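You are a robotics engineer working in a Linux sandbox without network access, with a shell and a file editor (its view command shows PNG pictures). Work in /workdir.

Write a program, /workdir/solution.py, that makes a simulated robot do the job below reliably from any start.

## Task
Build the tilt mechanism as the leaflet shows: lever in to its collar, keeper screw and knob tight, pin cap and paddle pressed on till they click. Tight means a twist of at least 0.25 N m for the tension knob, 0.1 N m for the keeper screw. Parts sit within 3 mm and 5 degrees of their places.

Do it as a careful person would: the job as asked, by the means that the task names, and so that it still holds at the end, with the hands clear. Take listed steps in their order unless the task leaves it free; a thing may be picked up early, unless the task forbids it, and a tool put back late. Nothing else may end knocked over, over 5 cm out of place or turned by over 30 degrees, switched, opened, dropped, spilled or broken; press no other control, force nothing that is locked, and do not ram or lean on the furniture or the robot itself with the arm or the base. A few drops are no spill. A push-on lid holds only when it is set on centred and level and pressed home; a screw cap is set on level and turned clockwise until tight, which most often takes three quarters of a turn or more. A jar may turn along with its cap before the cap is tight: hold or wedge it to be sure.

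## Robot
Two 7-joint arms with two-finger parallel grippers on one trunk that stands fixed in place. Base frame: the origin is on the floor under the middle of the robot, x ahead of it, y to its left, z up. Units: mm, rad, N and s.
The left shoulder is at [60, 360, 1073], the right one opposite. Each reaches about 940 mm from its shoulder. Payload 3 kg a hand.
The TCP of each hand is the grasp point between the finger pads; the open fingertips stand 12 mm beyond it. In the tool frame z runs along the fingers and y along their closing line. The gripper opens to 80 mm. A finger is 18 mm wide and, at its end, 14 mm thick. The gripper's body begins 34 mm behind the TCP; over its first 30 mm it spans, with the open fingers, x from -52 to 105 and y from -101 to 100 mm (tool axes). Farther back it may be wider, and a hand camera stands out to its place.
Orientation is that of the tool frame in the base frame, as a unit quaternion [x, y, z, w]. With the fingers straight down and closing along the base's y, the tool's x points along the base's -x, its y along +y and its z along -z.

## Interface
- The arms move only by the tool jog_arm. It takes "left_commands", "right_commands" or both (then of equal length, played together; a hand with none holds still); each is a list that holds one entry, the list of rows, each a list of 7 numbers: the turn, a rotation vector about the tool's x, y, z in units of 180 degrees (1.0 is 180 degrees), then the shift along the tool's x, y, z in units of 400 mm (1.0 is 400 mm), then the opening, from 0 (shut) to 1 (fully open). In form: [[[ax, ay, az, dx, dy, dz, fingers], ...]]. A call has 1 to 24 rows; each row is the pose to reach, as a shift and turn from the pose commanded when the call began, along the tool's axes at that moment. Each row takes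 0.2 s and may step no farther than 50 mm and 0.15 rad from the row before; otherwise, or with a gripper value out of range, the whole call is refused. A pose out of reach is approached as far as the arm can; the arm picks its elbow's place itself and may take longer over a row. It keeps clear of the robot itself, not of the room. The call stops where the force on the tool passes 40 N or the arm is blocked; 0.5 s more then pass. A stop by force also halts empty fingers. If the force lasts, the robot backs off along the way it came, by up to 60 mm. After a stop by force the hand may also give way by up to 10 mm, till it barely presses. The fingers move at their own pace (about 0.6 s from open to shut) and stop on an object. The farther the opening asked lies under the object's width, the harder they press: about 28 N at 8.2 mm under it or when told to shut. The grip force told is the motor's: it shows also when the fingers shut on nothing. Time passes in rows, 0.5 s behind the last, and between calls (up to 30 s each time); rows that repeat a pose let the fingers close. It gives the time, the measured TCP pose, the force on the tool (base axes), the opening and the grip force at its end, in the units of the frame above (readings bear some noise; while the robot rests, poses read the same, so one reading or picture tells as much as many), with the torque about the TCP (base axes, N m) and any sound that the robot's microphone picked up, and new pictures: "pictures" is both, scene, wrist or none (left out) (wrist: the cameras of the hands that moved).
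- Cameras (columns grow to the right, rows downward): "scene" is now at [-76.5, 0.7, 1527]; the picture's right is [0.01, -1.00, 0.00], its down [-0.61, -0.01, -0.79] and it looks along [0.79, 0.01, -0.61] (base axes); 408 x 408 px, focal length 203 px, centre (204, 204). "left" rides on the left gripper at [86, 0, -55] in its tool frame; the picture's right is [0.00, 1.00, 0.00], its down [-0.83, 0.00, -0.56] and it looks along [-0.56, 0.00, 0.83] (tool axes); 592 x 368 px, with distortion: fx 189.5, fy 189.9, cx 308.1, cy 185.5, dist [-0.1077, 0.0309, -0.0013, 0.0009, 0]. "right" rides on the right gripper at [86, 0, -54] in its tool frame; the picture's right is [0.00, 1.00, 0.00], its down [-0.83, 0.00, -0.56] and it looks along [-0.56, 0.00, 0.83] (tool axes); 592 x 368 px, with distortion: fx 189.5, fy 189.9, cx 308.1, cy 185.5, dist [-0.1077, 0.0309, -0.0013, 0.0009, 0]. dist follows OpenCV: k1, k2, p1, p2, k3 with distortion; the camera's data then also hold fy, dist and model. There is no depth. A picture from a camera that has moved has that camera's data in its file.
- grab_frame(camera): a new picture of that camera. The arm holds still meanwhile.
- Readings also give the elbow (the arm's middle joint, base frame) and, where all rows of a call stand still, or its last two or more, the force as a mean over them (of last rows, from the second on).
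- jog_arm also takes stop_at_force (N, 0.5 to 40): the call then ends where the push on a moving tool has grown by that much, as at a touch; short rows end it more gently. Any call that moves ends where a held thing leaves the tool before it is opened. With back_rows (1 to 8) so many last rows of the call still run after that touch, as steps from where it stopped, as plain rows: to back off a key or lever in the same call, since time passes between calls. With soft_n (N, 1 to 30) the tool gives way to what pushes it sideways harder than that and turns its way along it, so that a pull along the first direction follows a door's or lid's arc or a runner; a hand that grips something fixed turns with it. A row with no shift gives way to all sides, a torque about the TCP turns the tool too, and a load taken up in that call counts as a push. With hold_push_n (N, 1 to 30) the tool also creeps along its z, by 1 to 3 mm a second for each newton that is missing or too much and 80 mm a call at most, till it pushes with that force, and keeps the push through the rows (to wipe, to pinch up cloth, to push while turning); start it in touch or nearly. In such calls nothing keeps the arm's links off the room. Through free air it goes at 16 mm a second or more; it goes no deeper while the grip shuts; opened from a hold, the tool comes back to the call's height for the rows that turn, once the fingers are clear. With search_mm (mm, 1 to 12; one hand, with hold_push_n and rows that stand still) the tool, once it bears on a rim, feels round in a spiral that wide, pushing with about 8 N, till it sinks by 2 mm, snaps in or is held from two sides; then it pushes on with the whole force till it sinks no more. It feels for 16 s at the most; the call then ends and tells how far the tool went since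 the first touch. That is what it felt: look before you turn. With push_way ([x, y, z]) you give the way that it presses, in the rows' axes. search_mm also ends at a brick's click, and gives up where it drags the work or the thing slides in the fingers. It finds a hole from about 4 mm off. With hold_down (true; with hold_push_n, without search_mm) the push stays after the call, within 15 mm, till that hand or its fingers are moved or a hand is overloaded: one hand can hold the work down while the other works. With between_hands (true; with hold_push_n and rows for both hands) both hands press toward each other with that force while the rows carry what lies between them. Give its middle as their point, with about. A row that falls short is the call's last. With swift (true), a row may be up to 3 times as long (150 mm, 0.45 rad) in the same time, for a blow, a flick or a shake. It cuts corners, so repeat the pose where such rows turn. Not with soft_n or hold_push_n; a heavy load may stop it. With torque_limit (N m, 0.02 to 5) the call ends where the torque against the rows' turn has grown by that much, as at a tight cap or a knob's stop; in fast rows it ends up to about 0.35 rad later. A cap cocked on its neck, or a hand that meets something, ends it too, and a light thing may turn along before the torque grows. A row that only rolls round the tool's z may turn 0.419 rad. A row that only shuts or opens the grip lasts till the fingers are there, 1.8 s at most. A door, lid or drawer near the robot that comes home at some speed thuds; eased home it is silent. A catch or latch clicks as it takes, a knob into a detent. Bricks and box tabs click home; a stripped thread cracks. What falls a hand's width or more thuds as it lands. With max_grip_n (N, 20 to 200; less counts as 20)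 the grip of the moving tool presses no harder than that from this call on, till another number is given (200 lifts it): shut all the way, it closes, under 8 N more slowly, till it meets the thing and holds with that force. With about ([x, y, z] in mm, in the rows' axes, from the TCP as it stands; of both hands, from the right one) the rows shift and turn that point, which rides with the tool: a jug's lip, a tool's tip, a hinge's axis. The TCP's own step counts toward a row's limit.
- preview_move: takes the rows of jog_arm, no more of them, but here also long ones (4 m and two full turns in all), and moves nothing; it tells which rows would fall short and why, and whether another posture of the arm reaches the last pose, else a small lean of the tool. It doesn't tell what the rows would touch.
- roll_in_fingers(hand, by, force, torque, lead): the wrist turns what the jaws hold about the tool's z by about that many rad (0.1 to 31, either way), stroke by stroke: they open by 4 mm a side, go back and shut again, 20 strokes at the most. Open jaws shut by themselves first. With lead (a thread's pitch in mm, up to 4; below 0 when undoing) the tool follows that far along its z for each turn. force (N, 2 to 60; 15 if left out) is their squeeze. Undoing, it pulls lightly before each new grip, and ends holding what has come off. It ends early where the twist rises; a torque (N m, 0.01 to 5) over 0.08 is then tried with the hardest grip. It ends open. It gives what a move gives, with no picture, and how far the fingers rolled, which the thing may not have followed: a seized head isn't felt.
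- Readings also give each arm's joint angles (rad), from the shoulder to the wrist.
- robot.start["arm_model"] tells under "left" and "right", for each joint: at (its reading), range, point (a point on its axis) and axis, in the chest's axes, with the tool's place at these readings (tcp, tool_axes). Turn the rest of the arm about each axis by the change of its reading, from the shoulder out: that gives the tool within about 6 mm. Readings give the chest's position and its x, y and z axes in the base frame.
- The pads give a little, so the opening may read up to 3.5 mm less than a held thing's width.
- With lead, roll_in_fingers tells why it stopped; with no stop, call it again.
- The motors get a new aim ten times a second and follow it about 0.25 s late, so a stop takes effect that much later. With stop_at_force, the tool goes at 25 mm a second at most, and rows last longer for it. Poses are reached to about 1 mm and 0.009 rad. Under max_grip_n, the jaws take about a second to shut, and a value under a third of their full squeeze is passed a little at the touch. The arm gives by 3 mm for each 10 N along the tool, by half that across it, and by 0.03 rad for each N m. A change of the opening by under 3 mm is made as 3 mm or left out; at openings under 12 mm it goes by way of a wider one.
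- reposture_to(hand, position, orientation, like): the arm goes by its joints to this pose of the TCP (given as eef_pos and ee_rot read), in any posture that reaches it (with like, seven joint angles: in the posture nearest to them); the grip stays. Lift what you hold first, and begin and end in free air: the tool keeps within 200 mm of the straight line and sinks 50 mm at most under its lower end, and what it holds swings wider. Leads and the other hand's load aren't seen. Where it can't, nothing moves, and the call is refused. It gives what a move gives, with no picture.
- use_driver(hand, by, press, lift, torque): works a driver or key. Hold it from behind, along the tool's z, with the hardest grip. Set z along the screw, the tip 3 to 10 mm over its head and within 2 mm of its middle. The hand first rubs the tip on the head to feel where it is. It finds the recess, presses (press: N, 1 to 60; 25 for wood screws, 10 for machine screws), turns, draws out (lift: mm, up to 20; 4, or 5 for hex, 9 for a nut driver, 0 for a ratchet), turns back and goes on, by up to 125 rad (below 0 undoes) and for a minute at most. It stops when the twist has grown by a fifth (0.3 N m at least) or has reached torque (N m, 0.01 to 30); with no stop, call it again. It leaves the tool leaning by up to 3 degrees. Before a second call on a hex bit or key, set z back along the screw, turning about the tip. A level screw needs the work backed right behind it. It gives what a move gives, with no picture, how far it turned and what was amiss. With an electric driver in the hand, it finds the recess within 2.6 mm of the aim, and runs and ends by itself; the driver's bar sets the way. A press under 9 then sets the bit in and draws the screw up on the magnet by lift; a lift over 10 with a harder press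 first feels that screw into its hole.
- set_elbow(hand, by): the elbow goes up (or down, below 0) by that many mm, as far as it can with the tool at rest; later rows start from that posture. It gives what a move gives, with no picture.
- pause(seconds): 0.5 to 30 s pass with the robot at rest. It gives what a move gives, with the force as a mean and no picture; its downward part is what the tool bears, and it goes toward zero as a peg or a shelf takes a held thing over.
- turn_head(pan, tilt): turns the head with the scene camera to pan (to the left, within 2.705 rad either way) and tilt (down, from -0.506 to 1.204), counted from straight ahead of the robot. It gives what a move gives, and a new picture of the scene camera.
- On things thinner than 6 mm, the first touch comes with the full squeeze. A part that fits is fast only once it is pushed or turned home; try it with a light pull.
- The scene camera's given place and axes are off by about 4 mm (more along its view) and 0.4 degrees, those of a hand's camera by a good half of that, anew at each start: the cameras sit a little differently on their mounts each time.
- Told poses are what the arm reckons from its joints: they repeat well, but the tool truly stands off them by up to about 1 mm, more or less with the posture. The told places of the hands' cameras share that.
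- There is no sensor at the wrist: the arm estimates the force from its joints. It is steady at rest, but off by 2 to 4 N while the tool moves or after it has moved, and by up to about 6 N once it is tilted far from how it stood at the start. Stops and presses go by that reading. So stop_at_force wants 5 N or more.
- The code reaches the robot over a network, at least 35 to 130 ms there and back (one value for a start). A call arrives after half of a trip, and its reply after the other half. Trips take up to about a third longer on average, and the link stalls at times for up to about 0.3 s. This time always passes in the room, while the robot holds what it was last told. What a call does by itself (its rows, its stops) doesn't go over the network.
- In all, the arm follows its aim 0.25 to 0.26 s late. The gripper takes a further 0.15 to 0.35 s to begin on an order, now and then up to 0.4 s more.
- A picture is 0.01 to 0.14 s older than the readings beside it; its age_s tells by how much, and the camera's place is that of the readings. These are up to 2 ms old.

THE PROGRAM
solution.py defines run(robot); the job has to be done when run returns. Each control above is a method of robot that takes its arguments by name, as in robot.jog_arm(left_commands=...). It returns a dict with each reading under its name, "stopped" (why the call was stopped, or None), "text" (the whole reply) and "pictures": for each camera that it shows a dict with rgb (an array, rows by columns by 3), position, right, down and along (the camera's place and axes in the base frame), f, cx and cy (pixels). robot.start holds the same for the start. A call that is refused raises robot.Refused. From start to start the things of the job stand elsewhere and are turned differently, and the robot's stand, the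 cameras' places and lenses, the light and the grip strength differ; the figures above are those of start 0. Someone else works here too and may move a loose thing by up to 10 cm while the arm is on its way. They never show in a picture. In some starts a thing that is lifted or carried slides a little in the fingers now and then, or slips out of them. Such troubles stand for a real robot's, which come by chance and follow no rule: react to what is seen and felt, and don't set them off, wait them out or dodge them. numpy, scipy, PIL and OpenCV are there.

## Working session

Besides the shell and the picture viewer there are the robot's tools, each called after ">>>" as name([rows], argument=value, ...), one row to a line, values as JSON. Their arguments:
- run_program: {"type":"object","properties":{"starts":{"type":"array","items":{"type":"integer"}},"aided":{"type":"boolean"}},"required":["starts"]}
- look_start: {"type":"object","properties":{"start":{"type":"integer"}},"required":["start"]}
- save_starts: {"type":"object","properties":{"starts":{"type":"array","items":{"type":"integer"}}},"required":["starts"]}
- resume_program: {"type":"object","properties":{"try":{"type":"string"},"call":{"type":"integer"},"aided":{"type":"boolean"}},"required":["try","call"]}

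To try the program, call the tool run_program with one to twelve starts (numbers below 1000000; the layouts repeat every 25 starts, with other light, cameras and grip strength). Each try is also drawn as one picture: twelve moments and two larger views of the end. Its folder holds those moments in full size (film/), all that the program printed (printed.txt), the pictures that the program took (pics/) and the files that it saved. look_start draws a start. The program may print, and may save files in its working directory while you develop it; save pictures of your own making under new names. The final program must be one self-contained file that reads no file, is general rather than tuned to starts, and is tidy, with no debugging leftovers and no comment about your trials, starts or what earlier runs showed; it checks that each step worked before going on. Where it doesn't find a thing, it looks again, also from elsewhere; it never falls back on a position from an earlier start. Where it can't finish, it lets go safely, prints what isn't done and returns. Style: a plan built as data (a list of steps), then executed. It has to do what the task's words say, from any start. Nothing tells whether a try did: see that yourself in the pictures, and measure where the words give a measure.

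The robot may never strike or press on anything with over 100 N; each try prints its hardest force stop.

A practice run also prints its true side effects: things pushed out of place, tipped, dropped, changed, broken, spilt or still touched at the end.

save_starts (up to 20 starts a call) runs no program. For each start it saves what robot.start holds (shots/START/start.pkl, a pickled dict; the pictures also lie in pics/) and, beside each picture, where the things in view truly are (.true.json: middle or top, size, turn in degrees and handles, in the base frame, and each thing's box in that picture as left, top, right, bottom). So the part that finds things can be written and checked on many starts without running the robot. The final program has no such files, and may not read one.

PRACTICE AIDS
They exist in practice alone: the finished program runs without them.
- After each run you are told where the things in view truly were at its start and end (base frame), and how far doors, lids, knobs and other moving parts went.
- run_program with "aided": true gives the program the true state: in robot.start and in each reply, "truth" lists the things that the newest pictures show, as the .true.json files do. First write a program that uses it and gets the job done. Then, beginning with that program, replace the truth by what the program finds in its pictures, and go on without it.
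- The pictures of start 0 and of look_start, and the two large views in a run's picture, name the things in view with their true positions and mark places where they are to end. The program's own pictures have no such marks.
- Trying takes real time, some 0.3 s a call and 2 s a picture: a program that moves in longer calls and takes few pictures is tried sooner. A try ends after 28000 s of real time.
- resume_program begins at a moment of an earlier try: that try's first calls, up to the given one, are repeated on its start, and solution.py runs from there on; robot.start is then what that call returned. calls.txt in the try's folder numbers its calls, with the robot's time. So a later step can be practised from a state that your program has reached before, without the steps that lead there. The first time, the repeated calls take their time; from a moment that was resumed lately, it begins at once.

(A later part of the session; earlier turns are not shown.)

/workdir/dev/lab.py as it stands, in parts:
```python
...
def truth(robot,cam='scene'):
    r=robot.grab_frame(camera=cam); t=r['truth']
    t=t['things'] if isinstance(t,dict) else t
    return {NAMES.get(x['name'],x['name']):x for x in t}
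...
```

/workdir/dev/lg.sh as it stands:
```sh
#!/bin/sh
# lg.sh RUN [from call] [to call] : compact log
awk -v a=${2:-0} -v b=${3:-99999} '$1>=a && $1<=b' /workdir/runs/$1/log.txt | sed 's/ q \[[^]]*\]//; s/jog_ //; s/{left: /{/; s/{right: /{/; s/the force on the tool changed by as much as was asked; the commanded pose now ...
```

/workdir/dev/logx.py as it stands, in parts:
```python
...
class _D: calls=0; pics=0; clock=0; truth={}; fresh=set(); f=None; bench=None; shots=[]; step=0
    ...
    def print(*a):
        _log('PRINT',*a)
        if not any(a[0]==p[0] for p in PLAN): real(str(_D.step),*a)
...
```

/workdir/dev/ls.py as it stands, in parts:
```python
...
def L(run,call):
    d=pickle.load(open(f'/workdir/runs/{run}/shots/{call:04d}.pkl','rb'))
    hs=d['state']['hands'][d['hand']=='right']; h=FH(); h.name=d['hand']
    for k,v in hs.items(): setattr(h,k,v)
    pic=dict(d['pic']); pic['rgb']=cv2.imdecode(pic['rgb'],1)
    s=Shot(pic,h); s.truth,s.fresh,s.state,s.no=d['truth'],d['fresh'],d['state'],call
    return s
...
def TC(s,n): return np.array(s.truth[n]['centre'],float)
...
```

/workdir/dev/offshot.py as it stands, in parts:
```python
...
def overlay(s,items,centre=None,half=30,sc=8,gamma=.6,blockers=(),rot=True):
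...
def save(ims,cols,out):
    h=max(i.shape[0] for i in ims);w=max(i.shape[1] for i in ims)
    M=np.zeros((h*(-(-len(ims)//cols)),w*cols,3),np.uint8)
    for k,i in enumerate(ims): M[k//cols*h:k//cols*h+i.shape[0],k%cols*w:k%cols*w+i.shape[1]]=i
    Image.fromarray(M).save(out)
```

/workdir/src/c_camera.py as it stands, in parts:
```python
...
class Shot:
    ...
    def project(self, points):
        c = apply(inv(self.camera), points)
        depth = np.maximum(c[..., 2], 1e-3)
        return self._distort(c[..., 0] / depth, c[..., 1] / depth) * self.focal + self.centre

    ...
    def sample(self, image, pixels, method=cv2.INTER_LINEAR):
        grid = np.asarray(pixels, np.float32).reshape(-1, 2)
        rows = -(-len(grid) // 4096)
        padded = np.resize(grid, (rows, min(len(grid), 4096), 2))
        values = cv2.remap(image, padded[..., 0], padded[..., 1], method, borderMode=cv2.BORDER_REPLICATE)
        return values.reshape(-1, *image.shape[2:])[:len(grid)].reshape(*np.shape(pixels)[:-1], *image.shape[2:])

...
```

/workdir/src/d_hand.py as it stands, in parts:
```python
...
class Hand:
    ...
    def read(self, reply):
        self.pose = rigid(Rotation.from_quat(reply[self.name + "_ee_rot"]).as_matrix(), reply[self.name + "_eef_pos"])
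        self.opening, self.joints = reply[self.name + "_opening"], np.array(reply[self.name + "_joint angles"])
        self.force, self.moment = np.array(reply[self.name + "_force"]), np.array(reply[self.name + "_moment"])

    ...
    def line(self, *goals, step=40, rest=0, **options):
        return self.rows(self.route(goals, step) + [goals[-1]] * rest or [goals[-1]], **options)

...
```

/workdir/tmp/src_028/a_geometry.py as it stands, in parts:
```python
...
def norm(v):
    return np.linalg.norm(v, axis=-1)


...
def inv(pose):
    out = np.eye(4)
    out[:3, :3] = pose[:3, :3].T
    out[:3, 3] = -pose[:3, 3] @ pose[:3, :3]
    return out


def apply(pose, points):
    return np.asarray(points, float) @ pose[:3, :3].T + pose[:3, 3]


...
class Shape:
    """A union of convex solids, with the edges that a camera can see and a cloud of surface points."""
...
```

>>> run_program(starts=[0,3,4,5,6,10,11,12,13,15,16,17], aided=true)

```text
start 0: the program ran to its end; ended at 255 s after 145 calls; force stops 0; side effects: none; picture: runs/029_start0/film.png
truly, at the start (base frame, mm): mechanism plate middle [790.0, 40.0, 790.0], turned -90.0 degrees; rubber stop middle [793.0, 190.0, 756.0], turned -55.0 degrees; rocker housing middle [883.0, 233.0, 787.0], turned 175.0 degrees; pivot pin middle [626.0, 321.0, 763.0], turned -180.0 degrees; tension spring middle [742.0, 238.0, 769.0], turned -172.0 degrees; spring sleeve middle [668.0, 465.0, 764.0], turned -113.0 degrees; spring washer middle [755.0, 325.0, 758.0], turned -90.0 degrees; height lever middle [621.0, -190.0, 763.0], turned -180.0 degrees; lever keeper middle [678.0, -375.0, 769.0], turned 100.0 degrees; short gas lift middle [682.0, -240.0, 777.0], turned 0.0 degrees; pin cap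 middle [793.0, -341.0, 757.0], turned -54.0 degrees; tension knob middle [799.0, 399.0, 770.0], turned 126.0 degrees; keeper screw middle [626.0, -462.0, 744.0], turned 16.0 degrees; height paddle middle [763.0, -249.0, 757.0], turned 97.0 degrees
truly, at the end (base frame, mm): mechanism plate middle [691.0, 55.0, 790.0], turned -100.0 degrees; rubber stop middle [793.0, 190.0, 756.0], turned -55.0 degrees; rocker housing middle [883.0, 233.0, 787.0], turned 175.0 degrees; pivot pin middle [626.0, 321.0, 763.0], turned -180.0 degrees; tension spring middle [742.0, 238.0, 769.0], turned -172.0 degrees; spring sleeve middle [668.0, 465.0, 764.0], turned -113.0 degrees; spring washer middle [755.0, 325.0, 758.0], turned -90.0 degrees; height lever middle [621.0, -190.0, 763.0], turned -180.0 degrees; lever keeper middle [678.0, -375.0, 769.0], turned 100.0 degrees; short gas lift middle [682.0, -240.0, 777.0], turned 0.0 degrees; pin cap middle [793.0, -341.0, 757.0], turned -54.0 degrees; tension knob middle [799.0, 399.0, 770.0], turned 126.0 degrees; height paddle middle [763.0, -249.0, 757.0], turned 104.0 degrees
1   trouble: the left hand did not get through: stopped in row 1 (left hand): the force on the tool changed by as much as was asked; the commanded pose now lies on the row's line, as far along as the tool got
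1   trouble: the left hand did not get through: stopped in row 1 (left hand): the force on the tool changed by as much as was asked; the commanded pose now lies on the row's line, as far along as the tool got
7 The tilt mechanism is built.

start 3: the program ran to its end; ended at 265 s after 149 calls; force stops 0; side effects: none; picture: runs/029_start3/film.png
truly, at the start (base frame, mm): mechanism plate middle [778.0, 61.0, 790.0], turned 86.0 degrees; rubber stop middle [829.0, 363.0, 756.0], turned 136.0 degrees; rocker housing middle [701.0, 205.0, 787.0], turned -91.0 degrees; pivot pin middle [634.0, 327.0, 763.0], turned 179.0 degrees; tension spring middle [823.0, 274.0, 769.0], turned -175.0 degrees; spring sleeve middle [854.0, 440.0, 767.0], turned 24.0 degrees; spring washer middle [763.0, 328.0, 758.0], turned -91.0 degrees; height lever middle [619.0, -184.0, 763.0], turned 179.0 degrees; lever keeper middle [721.0, -398.0, 769.0], turned -110.0 degrees; short gas lift middle [679.0, -235.0, 777.0], turned -1.0 degrees; pin cap middle [750.0, -346.0, 757.0], turned -91.0 degrees; tension knob middle [617.0, 430.0, 770.0], turned -41.0 degrees; keeper screw middle [552.0, -212.0, 744.0], turned -31.0 degrees; height paddle middle [760.0, -246.0, 757.0], turned 92.0 degrees; cross screwdriver middle [832.0, -248.0, 764.0], turned -91.0 degrees; mechanism parts board middle [762.0, 3.0, 757.0], turned -91.0 degrees
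truly, at the end (base frame, mm): mechanism plate middle [692.0, 59.0, 790.0], turned -101.0 degrees; rubber stop middle [829.0, 363.0, 756.0], turned 136.0 degrees; rocker housing middle [701.0, 205.0, 787.0], turned -91.0 degrees; pivot pin middle [634.0, 327.0, 763.0], turned 179.0 degrees; tension spring middle [823.0, 274.0, 769.0], turned -175.0 degrees; spring sleeve middle [854.0, 440.0, 767.0], turned 24.0 degrees; spring washer middle [763.0, 328.0, 758.0], turned -91.0 degrees; height lever middle [619.0, -184.0, 763.0], turned 179.0 degrees; lever keeper middle [721.0, -398.0, 769.0], turned -110.0 degrees; short gas lift middle [679.0, -235.0, 777.0], turned -1.0 degrees; pin cap middle [750.0, -346.0, 757.0], turned -91.0 degrees; tension knob middle [617.0, 430.0, 770.0], turned -41.0 degrees; keeper screw middle [552.0, -212.0, 744.0], turned -31.0 degrees; height paddle middle [760.0, -246.0, 757.0], turned 86.0 degrees
7 The tilt mechanism is built.

start 4: the program ran to its end; ended at 310 s after 162 calls; force stops 0; side effects: none; picture: runs/029_start4/film.png
truly, at the start (base frame, mm): mechanism plate middle [797.0, 143.0, 790.0], turned -89.0 degrees; rubber stop middle [677.0, 261.0, 756.0], turned -46.0 degrees; rocker housing middle [711.0, 320.0, 787.0], turned -89.0 degrees; pivot pin middle [627.0, 421.0, 763.0], turned -179.0 degrees; tension spring middle [823.0, 278.0, 769.0], turned -116.0 degrees; spring sleeve middle [801.0, 515.0, 767.0], turned -76.0 degrees; spring washer middle [756.0, 427.0, 758.0], turned -89.0 degrees; height lever middle [632.0, -90.0, 763.0], turned -179.0 degrees; lever keeper middle [713.0, -304.0, 769.0], turned -89.0 degrees; short gas lift middle [695.0, -139.0, 777.0],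 turned 1.0 degrees; pin cap middle [815.0, -296.0, 757.0], turned 156.0 degrees; tension knob middle [601.0, 508.0, 770.0], turned -87.0 degrees; height paddle middle [776.0, -146.0, 757.0], turned 95.0 degrees; cross screwdriver middle [848.0, -146.0, 764.0], turned -89.0 degrees
truly, at the end (base frame, mm): mechanism plate middle [697.0, 156.0, 790.0], turned -99.0 degrees; rocker housing middle [711.0, 320.0, 787.0], turned -89.0 degrees; pivot pin middle [627.0, 421.0, 763.0], turned -179.0 degrees; tension spring middle [823.0, 278.0, 769.0], turned -116.0 degrees; spring sleeve middle [801.0, 515.0, 767.0], turned -76.0 degrees; height lever middle [632.0, -90.0, 763.0], turned -179.0 degrees; lever keeper middle [713.0, -304.0, 769.0], turned -89.0 degrees; short gas lift middle [695.0, -139.0, 777.0], turned 1.0 degrees; pin cap middle [815.0, -296.0, 757.0], turned 156.0 degrees; tension knob middle [601.0, 508.0, 770.0], turned -87.0 degrees; height paddle middle [776.0, -146.0, 757.0], turned 88.0 degrees
7 The tilt mechanism is built.

start 5: the program ran to its end; ended at 268 s after 147 calls; force stops 0; side effects: none; picture: runs/029_start5/film.png
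truly, at the start (base frame, mm): mechanism plate middle [801.0, 56.0, 790.0], turned 90.0 degrees; rubber stop middle [872.0, 332.0, 756.0], turned 140.0 degrees; rocker housing middle [704.0, 193.0, 787.0], turned -91.0 degrees; pivot pin middle [636.0, 315.0, 763.0], turned 179.0 degrees; tension spring middle [890.0, 245.0, 769.0], turned -18.0 degrees; spring sleeve middle [611.0, 455.0, 764.0], turned -32.0 degrees; spring washer middle [765.0, 317.0, 758.0], turned -91.0 degrees; height lever middle [625.0, -196.0, 763.0], turned 179.0 degrees; lever keeper middle [737.0, -393.0, 769.0], turned -27.0 degrees; short gas lift middle [686.0, -247.0, 777.0], turned 0.0 degrees; pin cap middle [780.0, -404.0, 757.0], turned -160.0 degrees; tension knob middle [764.0, 434.0, 770.0], turned -114.0 degrees; keeper screw middle [617.0, -352.0, 753.0], turned 146.0 degrees; height paddle middle [767.0, -257.0, 757.0], turned 94.0 degrees; cross screwdriver middle [839.0, -259.0, 764.0], turned -91.0 degrees; mechanism parts board middle [767.0, -8.0, 757.0], turned -91.0 degrees
truly, at the end (base frame, mm): mechanism plate middle [697.0, 47.0, 790.0], turned -100.0 degrees; rubber stop middle [872.0, 332.0, 756.0], turned 140.0 degrees; rocker housing middle [704.0, 193.0, 787.0], turned -91.0 degrees; pivot pin middle [636.0, 315.0, 763.0], turned 179.0 degrees; tension spring middle [890.0, 245.0, 769.0], turned -18.0 degrees; spring sleeve middle [611.0, 455.0, 764.0], turned -32.0 degrees; spring washer middle [765.0, 317.0, 758.0], turned -91.0 degrees; height lever middle [625.0, -196.0, 763.0], turned 179.0 degrees; lever keeper middle [737.0, -393.0, 769.0], turned -27.0 degrees; short gas lift middle [686.0, -247.0, 777.0], turned -1.0 degrees; pin cap middle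 [780.0, -404.0, 757.0], turned -160.0 degrees; tension knob middle [764.0, 434.0, 770.0], turned -114.0 degrees; height paddle middle [767.0, -257.0, 757.0], turned 87.0 degrees
7 The tilt mechanism is built.

start 6: the program ran to its end; ended at 268 s after 146 calls; force stops 0; side effects: none; picture: runs/029_start6/film.png
truly, at the start (base frame, mm): mechanism plate middle [790.0, 90.0, 790.0], turned -90.0 degrees; rubber stop middle [666.0, 316.0, 756.0], turned -2.0 degrees; rocker housing middle [695.0, 250.0, 787.0], turned -90.0 degrees; pivot pin middle [626.0, 371.0, 763.0], turned -180.0 degrees; tension spring middle [805.0, 368.0, 769.0], turned -98.0 degrees; spring sleeve middle [839.0, 483.0, 767.0], turned 41.0 degrees; spring washer middle [755.0, 375.0, 758.0], turned -90.0 degrees; height lever middle [621.0, -140.0, 763.0], turned -180.0 degrees; lever keeper middle [793.0, -112.0, 769.0], turned 176.0 degrees; short gas lift middle [682.0, -190.0, 777.0], turned 0.0 degrees; pin cap middle [780.0, -302.0, 757.0], turned 22.0 degrees; tension knob middle [662.0, 516.0, 765.0], turned 74.0 degrees; keeper screw middle [577.0, -279.0, 744.0], turned 148.0 degrees; height paddle middle [763.0, -199.0, 757.0], turned 94.0 degrees; cross screwdriver middle [835.0, -200.0, 764.0], turned -90.0 degrees; mechanism parts board middle [760.0, 50.0, 757.0], turned -90.0 degrees
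truly, at the end (base frame, mm): mechanism plate middle [691.0, 105.0, 790.0], turned -100.0 degrees; rocker housing middle [695.0, 250.0, 787.0], turned -90.0 degrees; pivot pin middle [626.0, 371.0, 763.0], turned -180.0 degrees; tension spring middle [805.0, 368.0, 769.0], turned -98.0 degrees; spring sleeve middle [839.0, 483.0, 767.0], turned 41.0 degrees; spring washer middle [755.0, 375.0, 758.0], turned -90.0 degrees; height lever middle [621.0, -140.0, 763.0], turned -180.0 degrees; lever keeper middle [793.0, -112.0, 769.0], turned 174.0 degrees; short gas lift middle [682.0, -190.0, 777.0], turned 0.0 degrees; pin cap middle [780.0, -302.0, 757.0], turned 22.0 degrees; tension knob middle [662.0, 517.0, 765.0], turned 74.0 degrees; keeper screw middle [577.0, -279.0, 744.0], turned 148.0 degrees; height paddle middle [763.0, -199.0, 757.0], turned 87.0 degrees
7 The tilt mechanism is built.

start 10: the program ran to its end; ended at 389 s after 205 calls; force stops 0; side effects: none; picture: runs/029_start10/film.png
truly, at the start (base frame, mm): mechanism plate middle [838.0, 19.0, 790.0], turned -170.0 degrees; rubber stop middle [656.0, 120.0, 756.0], turned -17.0 degrees; rocker housing middle [695.0, 200.0, 787.0], turned -90.0 degrees; pivot pin middle [626.0, 321.0, 763.0], turned -180.0 degrees; tension spring middle [820.0, 357.0, 769.0], turned 137.0 degrees; spring sleeve middle [672.0, 445.0, 767.0], turned 139.0 degrees; spring washer middle [755.0, 325.0, 758.0], turned -90.0 degrees; height lever middle [621.0, -190.0, 763.0], turned -180.0 degrees; lever keeper middle [765.0, -408.0, 769.0], turned -44.0 degrees; short gas lift middle [682.0, -240.0, 777.0], turned 0.0 degrees; pin cap middle [781.0, -342.0, 757.0], turned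 -54.0 degrees; tension knob middle [753.0, 405.0, 770.0], turned -90.0 degrees; keeper screw middle [572.0, -258.0, 744.0], turned 90.0 degrees; height paddle middle [763.0, -249.0, 757.0], turned 97.0 degrees; cross screwdriver middle [835.0, -250.0, 764.0], turned -90.0 degrees
truly, at the end (base frame, mm): mechanism plate middle [690.0, 54.0, 790.0], turned -100.0 degrees; rocker housing middle [693.0, 200.0, 787.0], turned -90.0 degrees; pivot pin middle [623.0, 321.0, 763.0], turned -180.0 degrees; tension spring middle [818.0, 357.0, 769.0], turned 137.0 degrees; spring sleeve middle [670.0, 445.0, 767.0], turned 140.0 degrees; spring washer middle [753.0, 325.0, 758.0], turned -90.0 degrees; height lever middle [620.0, -190.0, 763.0], turned -180.0 degrees; lever keeper middle [765.0, -408.0, 769.0], turned -44.0 degrees; short gas lift middle [682.0, -240.0, 777.0], turned -179.0 degrees; pin cap middle [781.0, -342.0, 757.0], turned -54.0 degrees; tension knob middle [751.0, 405.0, 770.0], turned -90.0 degrees; keeper screw middle [572.0, -258.0, 744.0], turned 90.0 degrees; height paddle middle [762.0, -249.0, 757.0], turned 101.0 degrees
7 The tilt mechanism is built.

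start 11: the program ran to its end; ended at 429 s after 217 calls; force stops 0; side effects: none; picture: runs/029_start11/film.png
truly, at the start (base frame, mm): mechanism plate middle [855.0, 19.0, 790.0], turned 176.0 degrees; rubber stop middle [703.0, 32.0, 756.0], turned 122.0 degrees; rocker housing middle [656.0, 186.0, 787.0], turned -102.0 degrees; pivot pin middle [626.0, 321.0, 763.0], turned -180.0 degrees; tension spring middle [818.0, 260.0, 769.0], turned 159.0 degrees; spring sleeve middle [714.0, 437.0, 767.0], turned 169.0 degrees; spring washer middle [755.0, 325.0, 758.0], turned -90.0 degrees; height lever middle [621.0, -190.0, 763.0], turned -180.0 degrees; lever keeper middle [770.0, -401.0, 769.0], turned 139.0 degrees; short gas lift middle [682.0, -240.0, 777.0], turned 1.0 degrees; pin cap middle [793.0, -318.0, 757.0], turned 147.0 degrees; tension knob middle [851.0, 419.0, 770.0], turned -132.0 degrees; keeper screw middle [704.0, -443.0, 753.0], turned 60.0 degrees; height paddle middle [763.0, -249.0, 757.0], turned 98.0 degrees; cross screwdriver middle [835.0, -250.0, 764.0], turned -90.0 degrees; mechanism parts board middle [760.0, 0.0, 757.0], turned -90.0 degrees
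truly, at the end (base frame, mm): mechanism plate middle [690.0, 54.0, 790.0], turned -100.0 degrees; rocker housing middle [677.0, 281.0, 787.0], turned -179.0 degrees; pivot pin middle [612.0, 320.0, 763.0], turned -179.0 degrees; tension spring middle [806.0, 263.0, 769.0], turned 159.0 degrees; spring sleeve middle [700.0, 438.0, 767.0], turned 170.0 degrees; spring washer middle [742.0, 327.0, 758.0], turned -89.0 degrees; height lever middle [616.0, -191.0, 763.0], turned -179.0 degrees; lever keeper middle [769.0, -399.0, 769.0], turned 140.0 degrees; short gas lift middle [678.0, -239.0, 777.0], turned -176.0 degrees; pin cap middle [791.0, -315.0, 757.0], turned 148.0 degrees; tension knob middle [837.0, 422.0, 770.0], turned -131.0 degrees; height paddle middle [759.0, -247.0, 757.0], turned 89.0 degrees
7 The tilt mechanism is built.

start 12: the program ran to its end; ended at 384 s after 207 calls; force stops 0; side effects: none; picture: runs/029_start12/film.png
truly, at the start (base frame, mm): mechanism plate middle [790.0, 90.0, 790.0], turned -90.0 degrees; rubber stop middle [642.0, 159.0, 756.0], turned -94.0 degrees; rocker housing middle [695.0, 250.0, 787.0], turned -90.0 degrees; pivot pin middle [626.0, 371.0, 763.0], turned -180.0 degrees; tension spring middle [863.0, 263.0, 769.0], turned -93.0 degrees; spring sleeve middle [569.0, 282.0, 764.0], turned 70.0 degrees; spring washer middle [755.0, 375.0, 758.0], turned -90.0 degrees; height lever middle [621.0, -140.0, 763.0], turned -180.0 degrees; lever keeper middle [686.0, -331.0, 769.0], turned -91.0 degrees; short gas lift middle [682.0, -190.0, 777.0], turned 0.0 degrees; pin cap middle [824.0, -334.0, 757.0], turned 60.0 degrees; tension knob middle [722.0, 468.0, 770.0], turned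 31.0 degrees; keeper screw middle [581.0, -353.0, 744.0], turned -121.0 degrees; height paddle middle [763.0, -199.0, 757.0], turned 94.0 degrees; cross screwdriver middle [835.0, -200.0, 764.0], turned -90.0 degrees
truly, at the end (base frame, mm): mechanism plate middle [691.0, 106.0, 790.0], turned -100.0 degrees; rubber stop middle [701.0, 310.0, 756.0], turned -113.0 degrees; rocker housing middle [690.0, 590.0, 778.0], turned -30.0 degrees; pivot pin middle [626.0, 371.0, 763.0], turned -180.0 degrees; tension spring middle [863.0, 263.0, 769.0], turned -93.0 degrees; spring sleeve middle [569.0, 282.0, 764.0], turned 70.0 degrees; spring washer middle [755.0, 375.0, 758.0], turned -90.0 degrees; height lever middle [621.0, -140.0, 763.0], turned -180.0 degrees; lever keeper middle [686.0, -331.0, 769.0], turned -91.0 degrees; short gas lift middle [682.0, -190.0, 777.0], turned 0.0 degrees; pin cap middle [824.0, -334.0, 757.0], turned 60.0 degrees; tension knob middle [722.0, 468.0, 770.0], turned 31.0 degrees; height paddle middle [763.0, -199.0, 757.0], turned 88.0 degrees
1   trouble: the stop is no longer where it was
7 The tilt mechanism is built.

start 13: the program ran to its end; ended at 271 s after 146 calls; force stops 0; side effects: none; picture: runs/029_start13/film.png
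truly, at the start (base frame, mm): mechanism plate middle [791.0, 23.0, 790.0], turned 5.0 degrees; rubber stop middle [814.0, 234.0, 756.0], turned 87.0 degrees; rocker housing middle [695.0, 200.0, 787.0], turned -90.0 degrees; pivot pin middle [625.0, 321.0, 763.0], turned -180.0 degrees; tension spring middle [868.0, 296.0, 769.0], turned -79.0 degrees; spring sleeve middle [663.0, 459.0, 765.0], turned 72.0 degrees; spring washer middle [755.0, 325.0, 758.0], turned -90.0 degrees; height lever middle [622.0, -190.0, 763.0], turned -180.0 degrees; lever keeper middle [811.0, -399.0, 769.0], turned 127.0 degrees; short gas lift middle [683.0, -240.0, 777.0], turned 0.0 degrees; pin cap middle [781.0, -349.0, 757.0], turned 105.0 degrees; tension knob middle [813.0, 407.0, 770.0], turned 107.0 degrees; keeper screw middle [691.0, -414.0, 753.0], turned -118.0 degrees; height paddle middle [764.0, -249.0, 757.0], turned 95.0 degrees; cross screwdriver middle [836.0, -249.0, 764.0], turned -90.0 degrees; mechanism parts board middle [761.0, 0.0, 757.0], turned -90.0 degrees
truly, at the end (base frame, mm): mechanism plate middle [688.0, 55.0, 790.0], turned -100.0 degrees; rubber stop middle [814.0, 234.0, 756.0], turned 87.0 degrees; rocker housing middle [695.0, 200.0, 787.0], turned -90.0 degrees; pivot pin middle [625.0, 321.0, 763.0], turned -180.0 degrees; tension spring middle [868.0, 296.0, 769.0], turned -79.0 degrees; spring sleeve middle [663.0, 459.0, 765.0], turned 72.0 degrees; spring washer middle [755.0, 325.0, 758.0], turned -90.0 degrees; height lever middle [622.0, -190.0, 763.0], turned -180.0 degrees; lever keeper middle [811.0, -399.0, 769.0], turned 127.0 degrees; short gas lift middle [683.0, -240.0, 777.0], turned 0.0 degrees; pin cap middle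 [781.0, -349.0, 757.0], turned 105.0 degrees; tension knob middle [813.0, 407.0, 770.0], turned 107.0 degrees; height paddle middle [764.0, -249.0, 757.0], turned 101.0 degrees
7 The tilt mechanism is built.

start 15: the program ran to its end; ended at 256 s after 142 calls; force stops 0; side effects: none; picture: runs/029_start15/film.png
truly, at the start (base frame, mm): mechanism plate middle [793.0, 48.0, 790.0], turned -91.0 degrees; rubber stop middle [813.0, 368.0, 756.0], turned 93.0 degrees; rocker housing middle [838.0, 200.0, 787.0], turned -80.0 degrees; pivot pin middle [633.0, 331.0, 763.0], turned 179.0 degrees; tension spring middle [869.0, 378.0, 769.0], turned -151.0 degrees; spring sleeve middle [659.0, 457.0, 767.0], turned -101.0 degrees; spring washer middle [762.0, 333.0, 758.0], turned -91.0 degrees; height lever middle [620.0, -180.0, 763.0], turned 179.0 degrees; lever keeper middle [756.0, -138.0, 769.0], turned 88.0 degrees; short gas lift middle [680.0, -231.0, 777.0], turned -1.0 degrees; pin cap middle [689.0, -382.0, 757.0], turned -110.0 degrees; tension knob middle [741.0, 410.0, 770.0], turned 55.0 degrees; keeper screw middle [563.0, -258.0, 744.0], turned 164.0 degrees; height paddle middle [761.0, -241.0, 757.0], turned 95.0 degrees; cross screwdriver middle [833.0, -243.0, 764.0], turned -91.0 degrees; mechanism parts board middle [762.0, 8.0, 757.0], turned -91.0 degrees
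truly, at the end (base frame, mm): mechanism plate middle [693.0, 63.0, 790.0], turned -101.0 degrees; rubber stop middle [813.0, 368.0, 756.0], turned 93.0 degrees; rocker housing middle [838.0, 200.0, 787.0], turned -80.0 degrees; pivot pin middle [633.0, 331.0, 763.0], turned 179.0 degrees; tension spring middle [869.0, 378.0, 769.0], turned -151.0 degrees; spring sleeve middle [659.0, 457.0, 767.0], turned -101.0 degrees; spring washer middle [762.0, 333.0, 758.0], turned -91.0 degrees; height lever middle [620.0, -180.0, 763.0], turned 179.0 degrees; lever keeper middle [756.0, -138.0, 769.0], turned 88.0 degrees; short gas lift middle [680.0, -231.0, 777.0], turned -1.0 degrees; pin cap middle [689.0, -382.0, 757.0], turned -110.0 degrees; tension knob middle [741.0, 410.0, 770.0], turned 55.0 degrees; keeper screw middle [563.0, -258.0, 744.0], turned 164.0 degrees; height paddle middle [761.0, -241.0, 757.0], turned 88.0 degrees
7 The tilt mechanism is built.

start 16: the program ran to its end; ended at 268 s after 148 calls; force stops 0; side effects: none; picture: runs/029_start16/film.png
truly, at the start (base frame, mm): mechanism plate middle [792.0, 48.0, 790.0], turned -91.0 degrees; rubber stop middle [796.0, 278.0, 756.0], turned -77.0 degrees; rocker housing middle [700.0, 210.0, 787.0], turned -91.0 degrees; pivot pin middle [633.0, 333.0, 763.0], turned 179.0 degrees; tension spring middle [863.0, 299.0, 769.0], turned 111.0 degrees; spring sleeve middle [724.0, 438.0, 767.0], turned 91.0 degrees; spring washer middle [763.0, 334.0, 758.0], turned -91.0 degrees; height lever middle [618.0, -178.0, 763.0], turned 179.0 degrees; lever keeper middle [766.0, -125.0, 769.0], turned 106.0 degrees; short gas lift middle [679.0, -229.0, 777.0], turned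 -1.0 degrees; pin cap middle [708.0, -91.0, 757.0], turned -70.0 degrees; tension knob middle [852.0, 410.0, 770.0], turned 117.0 degrees; keeper screw middle [572.0, -185.0, 744.0], turned 171.0 degrees; height paddle middle [759.0, -240.0, 757.0], turned 93.0 degrees; mechanism parts board middle [761.0, 9.0, 757.0], turned -91.0 degrees; cross screwdriver middle [831.0, -242.0, 764.0], turned -91.0 degrees
truly, at the end (base frame, mm): mechanism plate middle [692.0, 65.0, 790.0], turned -101.0 degrees; rubber stop middle [796.0, 278.0, 756.0], turned -77.0 degrees; rocker housing middle [700.0, 210.0, 787.0], turned -91.0 degrees; pivot pin middle [633.0, 333.0, 763.0], turned 179.0 degrees; tension spring middle [863.0, 299.0, 769.0], turned 111.0 degrees; spring sleeve middle [724.0, 438.0, 767.0], turned 91.0 degrees; spring washer middle [763.0, 334.0, 758.0], turned -91.0 degrees; height lever middle [618.0, -178.0, 763.0], turned 179.0 degrees; lever keeper middle [766.0, -125.0, 769.0], turned 106.0 degrees; short gas lift middle [678.0, -229.0, 777.0], turned -1.0 degrees; pin cap middle [708.0, -91.0, 757.0], turned -70.0 degrees; tension knob middle [852.0, 410.0, 770.0], turned 117.0 degrees; keeper screw middle [572.0, -185.0, 744.0], turned 171.0 degrees; height paddle middle [759.0, -240.0, 757.0], turned 86.0 degrees
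7 The tilt mechanism is built.

start 17: the program ran to its end; ended at 267 s after 149 calls; force stops 0; side effects: none; picture: runs/029_start17/film.png
truly, at the start (base frame, mm): mechanism plate middle [711.0, 31.0, 790.0], turned 81.0 degrees; rubber stop middle [680.0, 279.0, 756.0], turned -88.0 degrees; rocker housing middle [700.0, 190.0, 787.0], turned -91.0 degrees; pivot pin middle [633.0, 312.0, 763.0], turned 179.0 degrees; tension spring middle [820.0, 248.0, 769.0], turned 27.0 degrees; spring sleeve middle [601.0, 448.0, 764.0], turned -129.0 degrees; spring washer middle [762.0, 314.0, 758.0], turned -91.0 degrees; height lever middle [619.0, -198.0, 763.0], turned 179.0 degrees; lever keeper middle [658.0, -377.0, 769.0], turned -98.0 degrees; short gas lift middle [680.0, -249.0, 777.0], turned 0.0 degrees; pin cap middle [859.0, -126.0, 757.0], turned 99.0 degrees; tension knob middle [732.0, 397.0, 770.0], turned -53.0 degrees; keeper screw middle [575.0, -184.0, 748.0], turned 165.0 degrees; height paddle middle [761.0, -260.0, 757.0], turned 87.0 degrees; cross screwdriver middle [833.0, -262.0, 764.0], turned -91.0 degrees; mechanism parts board middle [762.0, -11.0, 757.0], turned -91.0 degrees
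truly, at the end (base frame, mm): mechanism plate middle [694.0, 44.0, 790.0], turned -101.0 degrees; rocker housing middle [700.0, 190.0, 787.0], turned -91.0 degrees; pivot pin middle [633.0, 312.0, 763.0], turned 179.0 degrees; tension spring middle [820.0, 248.0, 769.0], turned 27.0 degrees; spring sleeve middle [601.0, 448.0, 764.0], turned -129.0 degrees; spring washer middle [762.0, 314.0, 758.0], turned -91.0 degrees; height lever middle [619.0, -198.0, 763.0], turned 179.0 degrees; lever keeper middle [658.0, -377.0, 769.0], turned -98.0 degrees; short gas lift middle [680.0, -249.0, 777.0], turned -1.0 degrees; pin cap middle [859.0, -126.0, 757.0], turned 99.0 degrees; tension knob middle [732.0, 397.0, 770.0], turned -53.0 degrees; keeper screw middle [575.0, -184.0, 748.0], turned 165.0 degrees; height paddle middle [761.0, -260.0, 757.0], turned 86.0 degrees
7 The tilt mechanism is built.
```

```bash
cd /workdir; W=210 sh dev/lg.sh 029_start0 20 48 | grep -v "SEARCH\|LOOK\|EXAM"; grep -h "hold_board\|draw_plate>feel" runs/029_start11/log.txt | sed 's/ q \[[^]]*\]//' | cut -c1-170 | tail -8
```

```text
 20 17.9 r {6} p [469.6,-419.8,1039.1] z [0,0,-1.0] F [1.4,-0.8,1.1] op 80.1 survey
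 20 17.9 MOUNT right [0.73,0.81,-0.81,0.04,-0.01,0.02] 
 20 17.9 PRINT bring the plate within reach of both hands
 20 17.9 ==== STEP 1 bring_plate cpu 17
21 38.2 l {16} p [754.1,71.5,932.1] z [0,0,-1.0] F [-0.3,-0.4,-1.1] op 80.1 view>travel>follow
23 41.3 l {11} p [754.8,9.6,932.8] z [0,0,-1.0] F [-0.6,0.5,-1.7] op 80.1 view>travel>follow
 24 41.3 CONFIRM plate True err[0.2,0.3,0.0] dyaw -0.0 tilt 0 z [0,0,1.0]
 24 41.3 PICK plate left grip 0 cost -0.0 to [690.2,55.3,749.0]
25 43.4 l {3} p [755.0,10.1,932.9] z [0,0,-1.0] F [-0.3,0.9,-1.9] op 80.1 pick>travel>fingers
26 45.3 l {6} p [785.3,40.5,854.0] z [0,0,-1.0] F [-0.1,-0.4,-0.9] op 80.1 pick>travel>follow
 27 45.3 FIT pick plate shots [27] sup 0.55 n 703 moved [-0.5,0,-0.1] turned [0,0.1,0.1] err[-0.2,0.2,-0.1] dyaw 0.1 tilt 0
28 48.0 l {10,saf: 6} p [784.9,40.7,811.2] z [0,0,-1.0] F [0.4,-1.2,-0.7] op 80.1 pick>pick>feel
29 49.4 l {4,saf: 6} p [785.0,40.8,804.3] z [0,0,-1.0] F [1.3,-1.2,-0.1] op 80.1 pick>pick>feel
30 51.0 l {3} p [784.9,40.6,804.2] z [0,0,-1.0] F [0.7,-0.9,-0.3] op 66.1 pick>pick>fingers
31 52.7 l {5} p [784.8,40,828.6] z [0,0,-1.0] F [0.5,-0.8,-20.1] op 66.1 fetch>pick>pick
32 54.2 l {4,saf: 12} p [771.9,42.6,825.8] z [-0.01,0.01,-1.0] F [0.4,-1.0,-20.4] op 66.1 STOP:row 1: TOUCH approach>travel>follow
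32 54.2 TROUBLE the left hand did not get through: row 1: TOUCH approach>travel>follow
 32 54.2 PRINT trouble: the left hand did not get through: row 1: TOUCH
33 55.4 l {3,saf: 12} p [768.8,42.7,826.7] z [0,0,-1.0] F [0,-1.1,-20.3] op 66.1 STOP:row 1: TOUCH approach>travel>follow
33 55.4 TROUBLE the left hand did not get through: row 1: TOUCH approach>travel>follow
 33 55.4 PRINT trouble: the left hand did not get through: row 1: TOUCH
34 59.4 l {3,saf: 12} p [686.3,56.5,823.9] z [-0.01,0,-1.0] F [1.5,-0.5,-18.9] op 66.1 approach>travel>follow
 35 59.4 FIT check_load plate shots [35] sup 0.24 n 520 moved [-0.4,0.1,-1.0] turned [0.2,1.0,-0.2] err[-0.7,0.9,3.3] dyaw -0.0 tilt 0
 36 62.5 l {12,saf: 10} p [685.8,56.5,808.7] z [0.01,0,-1.0] F [0,-0.8,-17.2] op 66.1 STOP:row 12: TOUCH recover>set_down>feel
37 63.9 l {3} p [685.7,55.8,809.2] z [0.01,0,-1.0] F [-0.2,-1.2,-1.5] op 73.8 set_down>let_go>fingers
38 66.3 l {9,saf: 12} p [685.1,56.4,853.6] z [0.01,0,-1.0] F [-1.4,-1.5,-1.4] op 73.8 set_down>let_go>feel
39 67.8 l {3} p [644.3,71.3,932.7] z [0,0,-1.0] F [0.4,-1.4,-0.5] op 73.8 view>travel>follow
40 69.4 l {3} p [644.5,71.3,932.4] z [0,0,-1.0] F [0.3,-1.0,-0.4] op 80.1 view>travel>fingers
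 41 69.4 FIT fit_plate plate shots [41] sup 0.55 n 882 moved [0.3,-0.8,-1.5] turned [0,0,0.2] err[-0.3,0,-1.5] dyaw 0.2 tilt 0
 41 69.4 PRINT calibrate the hand cameras on the plate
 41 69.4 ==== STEP 2 calibrate_cameras cpu 19
42 73.0 l {14} p [468.5,419.6,1039.0] z [0,-0.01,-1.0] F [-0.1,-0.8,-0.7] op 80.1 park>travel>follow
43 77.2 r {17} p [653.5,24.1,931.0] z [0,0,-1.0] F [2.2,0.3,1.8] op 80.1 view>travel>follow
45 80.5 r {11} p [652.3,86.3,931.2] z [0,0,-1.0] F [0.9,-0.5,1.4] op 80.1 view>travel>follow
47 85.4 r {20} p [714.8,12.4,931.7] z [0,0,-1.0] F [0.1,0.1,3.4] op 80.1 view>travel>follow
  59  121.6 r jog_ {right: 8} p [610.2, -435.3, 851.1] z [0.0, 0.0, -1.0] F [1.0, -0.5, -2.1] op 0.0   bring_plate>draw_plate>hold_board>travel>follow
  60  122.7 r jog_ {right: 1, saf: 12} p [610.4, -435.3, 837.0] z [0.0, 0.0, -1.0] F [1.0, 0.0, 0.1] op 0.0   bring_plate>draw_plate>hold_board>travel>follow
  61  128.1 r jog_ {right: 24, saf: 6} p [610.4, -435.5, 767.5] z [0.0, 0.0, -1.0] F [0.8, -1.7, -1.0] op 0.0   bring_plate>draw_plate>hold_board>feel
  62  129.5 r jog_ {right: 3, saf: 6} p [610.0, -435.6, 761.3] z [0.0, 0.0, -1.0] F [1.7, -0.3, -0.8] op 0.0 STOP:stopped in row 3 (right hand): the force on the tool cha
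  63  131.2 r jog_ {right: 6, hold_push_n: 20, hold_down: True} p [610.2, -435.6, 761.2] z [0.0, 0.0, -1.0] F [-6.4, 0.4, 19.9] op 0.0   bring_plate>draw_plate>hold_board
  67  143.2 l jog_ {left: 11, saf: 6} p [846.1, 21.3, 800.6] z [0.37, -0.03, -0.93] F [-0.4, 0.9, -1.6] op 0.0   bring_plate>draw_plate>feel
  68  147.1 l jog_ {left: 16, saf: 30} p [782.8, 30.5, 820.4] z [0.39, -0.03, -0.92] F [-0.4, 1.5, -1.2] op 0.0 STOP:stopped in row 16 (left hand): the force on the tool 
  69  149.9 l jog_ {left: 11, saf: 15} p [783.4, 30.6, 859.8] z [0.39, -0.03, -0.92] F [0.0, 0.8, -1.7] op 0.0   bring_plate>draw_plate>feel
```

```bash
cd /workdir; export OMP_NUM_THREADS=1; cat > dev/tipdata.py <<'EOF'
exec(open('dev/ls.py').read())
STS=[0,3,4,5,6,10,11,12,13,15,16,17]
def looks(run,word): return [int(l.split()[0]) for l in open(f'/workdir/runs/{run}/log.txt') if ' LOOK ' in l and word in l]
TIP={st:[L(f'029_start{st}',c) for c in looks(f'029_start{st}','sight_tip')+looks(f'029_start{st}','tip2')] for st in STS}
EOF
cat > /tmp/t.py <<'EOF'
exec(open('dev/tipdata.py').read())
ims=[]
for st,shots in TIP.items():
    s=shots[0]; p=s.tool@inv(s.hand.grip['pose'])
    ims.append(overlay(s,[(Shape(1).line((0,0,-.5),(0,0,.5)).line((0,0,102),(0,0,103)),p)],apply(p,(0,0,45)),half=32,sc=5,gamma=.8))
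    t=s.truth['screwdriver']; print(st,apply(inv(s.tool),TC(s,'screwdriver')),t['tilt'],t['yaw'],'op',s.opening,'tool z',s.tool[:3,2].round(3).tolist())
save(ims,4,'tmp/k.png')
EOF
python3 /tmp/t.py
```

```text
0 [ 0.9 -1.9 74.5] 88 -85.0 op 29.0 tool z [0.004, -0.001, -1.0]
3 [ 0.7 -0.7 78.3] 89 -79.0 op 28.8 tool z [0.002, 0.001, -1.0]
4 [-1.5 -1.6 76.8] 88 -44.0 op 29.9 tool z [-0.002, -0.004, -1.0]
5 [-1.5 -1.9 75.9] 88 -73.0 op 30.5 tool z [-0.002, -0.003, -1.0]
6 [-1.4 -2.4 78.4] 87 -62.0 op 30.7 tool z [0.004, -0.002, -1.0]
10 [-1.7 -0.7 78.4] 88 -57.0 op 28.9 tool z [-0.001, -0.003, -1.0]
11 [-1.3 -2.2 75.7] 89 -59.0 op 28.9 tool z [0.001, 0.003, -1.0]
12 [-0.8 -0.8 76.1] 89 -48.0 op 30.7 tool z [0.004, 0.001, -1.0]
13 [-0.9 -2.6 75.8] 89 -60.0 op 29.0 tool z [-0.003, -0.0, -1.0]
15 [ 0.1 -1.2 76.5] 88 -96.0 op 29.0 tool z [0.0, -0.005, -1.0]
16 [ 0.7 -2.3 77.2] 88 -81.0 op 28.9 tool z [0.0, -0.004, -1.0]
17 [ 0.5 -1.  75.9] 89 -88.0 op 29.2 tool z [0.003, -0.003, -1.0]
```

View /workdir/tmp/k.png

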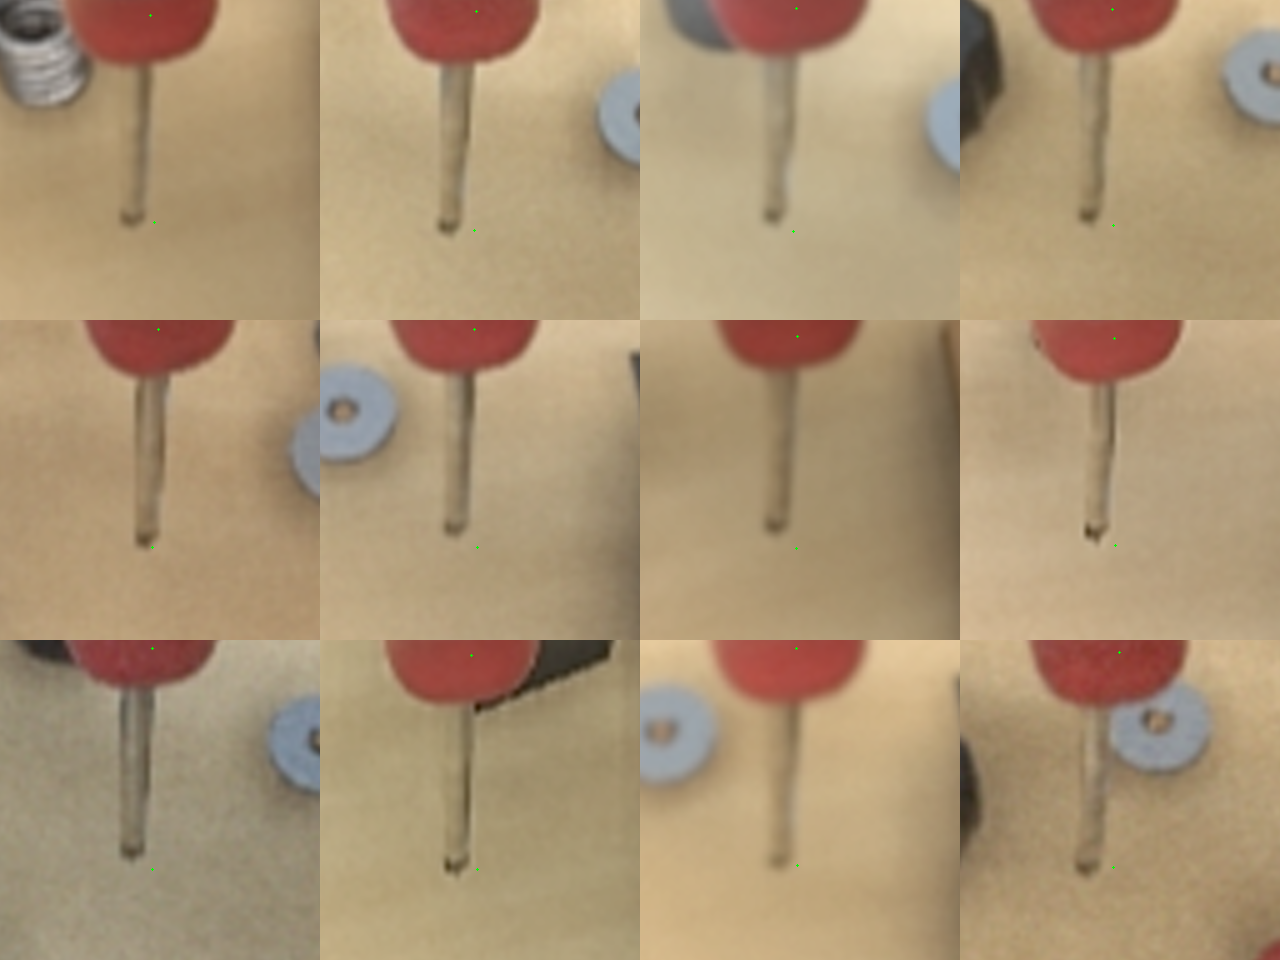

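```bash
cd /workdir; export OMP_NUM_THREADS=1; cat > /tmp/t.py <<'EOF'
exec(open('dev/tipdata.py').read())
def find_tip(shot,length):
    tone=np.log(shot.smooth.mean(2)+15)
    dark=cv2.GaussianBlur(np.log(cv2.medianBlur(np.uint8(shot.smooth.mean(2)),15)+np.float32(15.5))-tone,(0,0),0.6)
    grid=np.arange(-18,18.1,0.25)
    tips=np.array([(x,y,length) for x in grid for y in grid])
    at=lambda share,side=0: shot.sample(dark,shot.project(apply(shot.tool,tips*share+side*Y)),cv2.INTER_CUBIC)
    merit=at(0.99)-np.maximum(at(1.06),0)-(at(0.99,4.5)+at(0.99,-4.5))/2+np.mean([np.minimum(at(s),0.08) for s in np.arange(0.7,0.96,0.03)],0)
    far=norm(tips-tips[merit.argmax()])>5
    return tips[merit.argmax()],merit.max(),merit[far].max()
ims=[]
for st,shots in TIP.items():
    z=apply(inv(shots[0].tool),TC(shots[0],'screwdriver'))[2]+102
    r=[find_tip(s,z) for s in shots]
    print(st,'%.1f'%z,' '.join('%s %.2f/%.2f'%(a[:2],b,c) for a,b,c in r))
EOF
python3 /tmp/t.py
```

```text
0 176.5 [1.5 6. ] 0.37/0.12 [1.2 5.8] 0.44/0.09 [1.2 5.8] 0.45/0.15
3 180.3 [-0.2  6.8] 0.52/0.13 [0.  6.5] 0.50/0.11 [-0.2  6.8] 0.54/0.11
4 178.8 [-2.8  5. ] 0.43/0.09 [-2.8  5. ] 0.44/0.09 [-2.8  5. ] 0.44/0.09
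5 177.9 [-0.8  6.2] 0.50/0.12 [-0.8  6.2] 0.49/0.12 [-0.8  6.5] 0.50/0.10
6 180.4 [-1.2  2. ] 0.56/0.14 [-1.5  2. ] 0.55/0.09 [-1.2  2.2] 0.55/0.10
10 180.4 [-4.2  6.2] 0.43/0.14 [-4.5  6.2] 0.44/0.13 [-4.2  6. ] 0.43/0.10
11 177.7 [-4.2  5.5] 0.41/0.10 [-4.2  5.5] 0.41/0.08 [-4.2  5.5] 0.39/0.10
12 178.1 [-2.   5.8] 0.59/0.13 [-2.   5.8] 0.65/0.12 [-2.   5.8] 0.65/0.10
13 177.8 [-3.2  5.5] 0.56/0.09 [-3.   5.5] 0.56/0.11 [-3.2  5.8] 0.48/0.11
15 178.5 [0.8 5.8] 0.52/0.16 [0.8 5.8] 0.52/0.16 [0.8 6. ] 0.55/0.11
16 179.2 [0.  4.2] 0.32/0.11 [0.  4.5] 0.34/0.10 [0.  4.5] 0.30/0.10
17 177.9 [1.8 7. ] 0.47/0.18 [2.  6.5] 0.40/0.13 [2. 7.] 0.44/0.11
```

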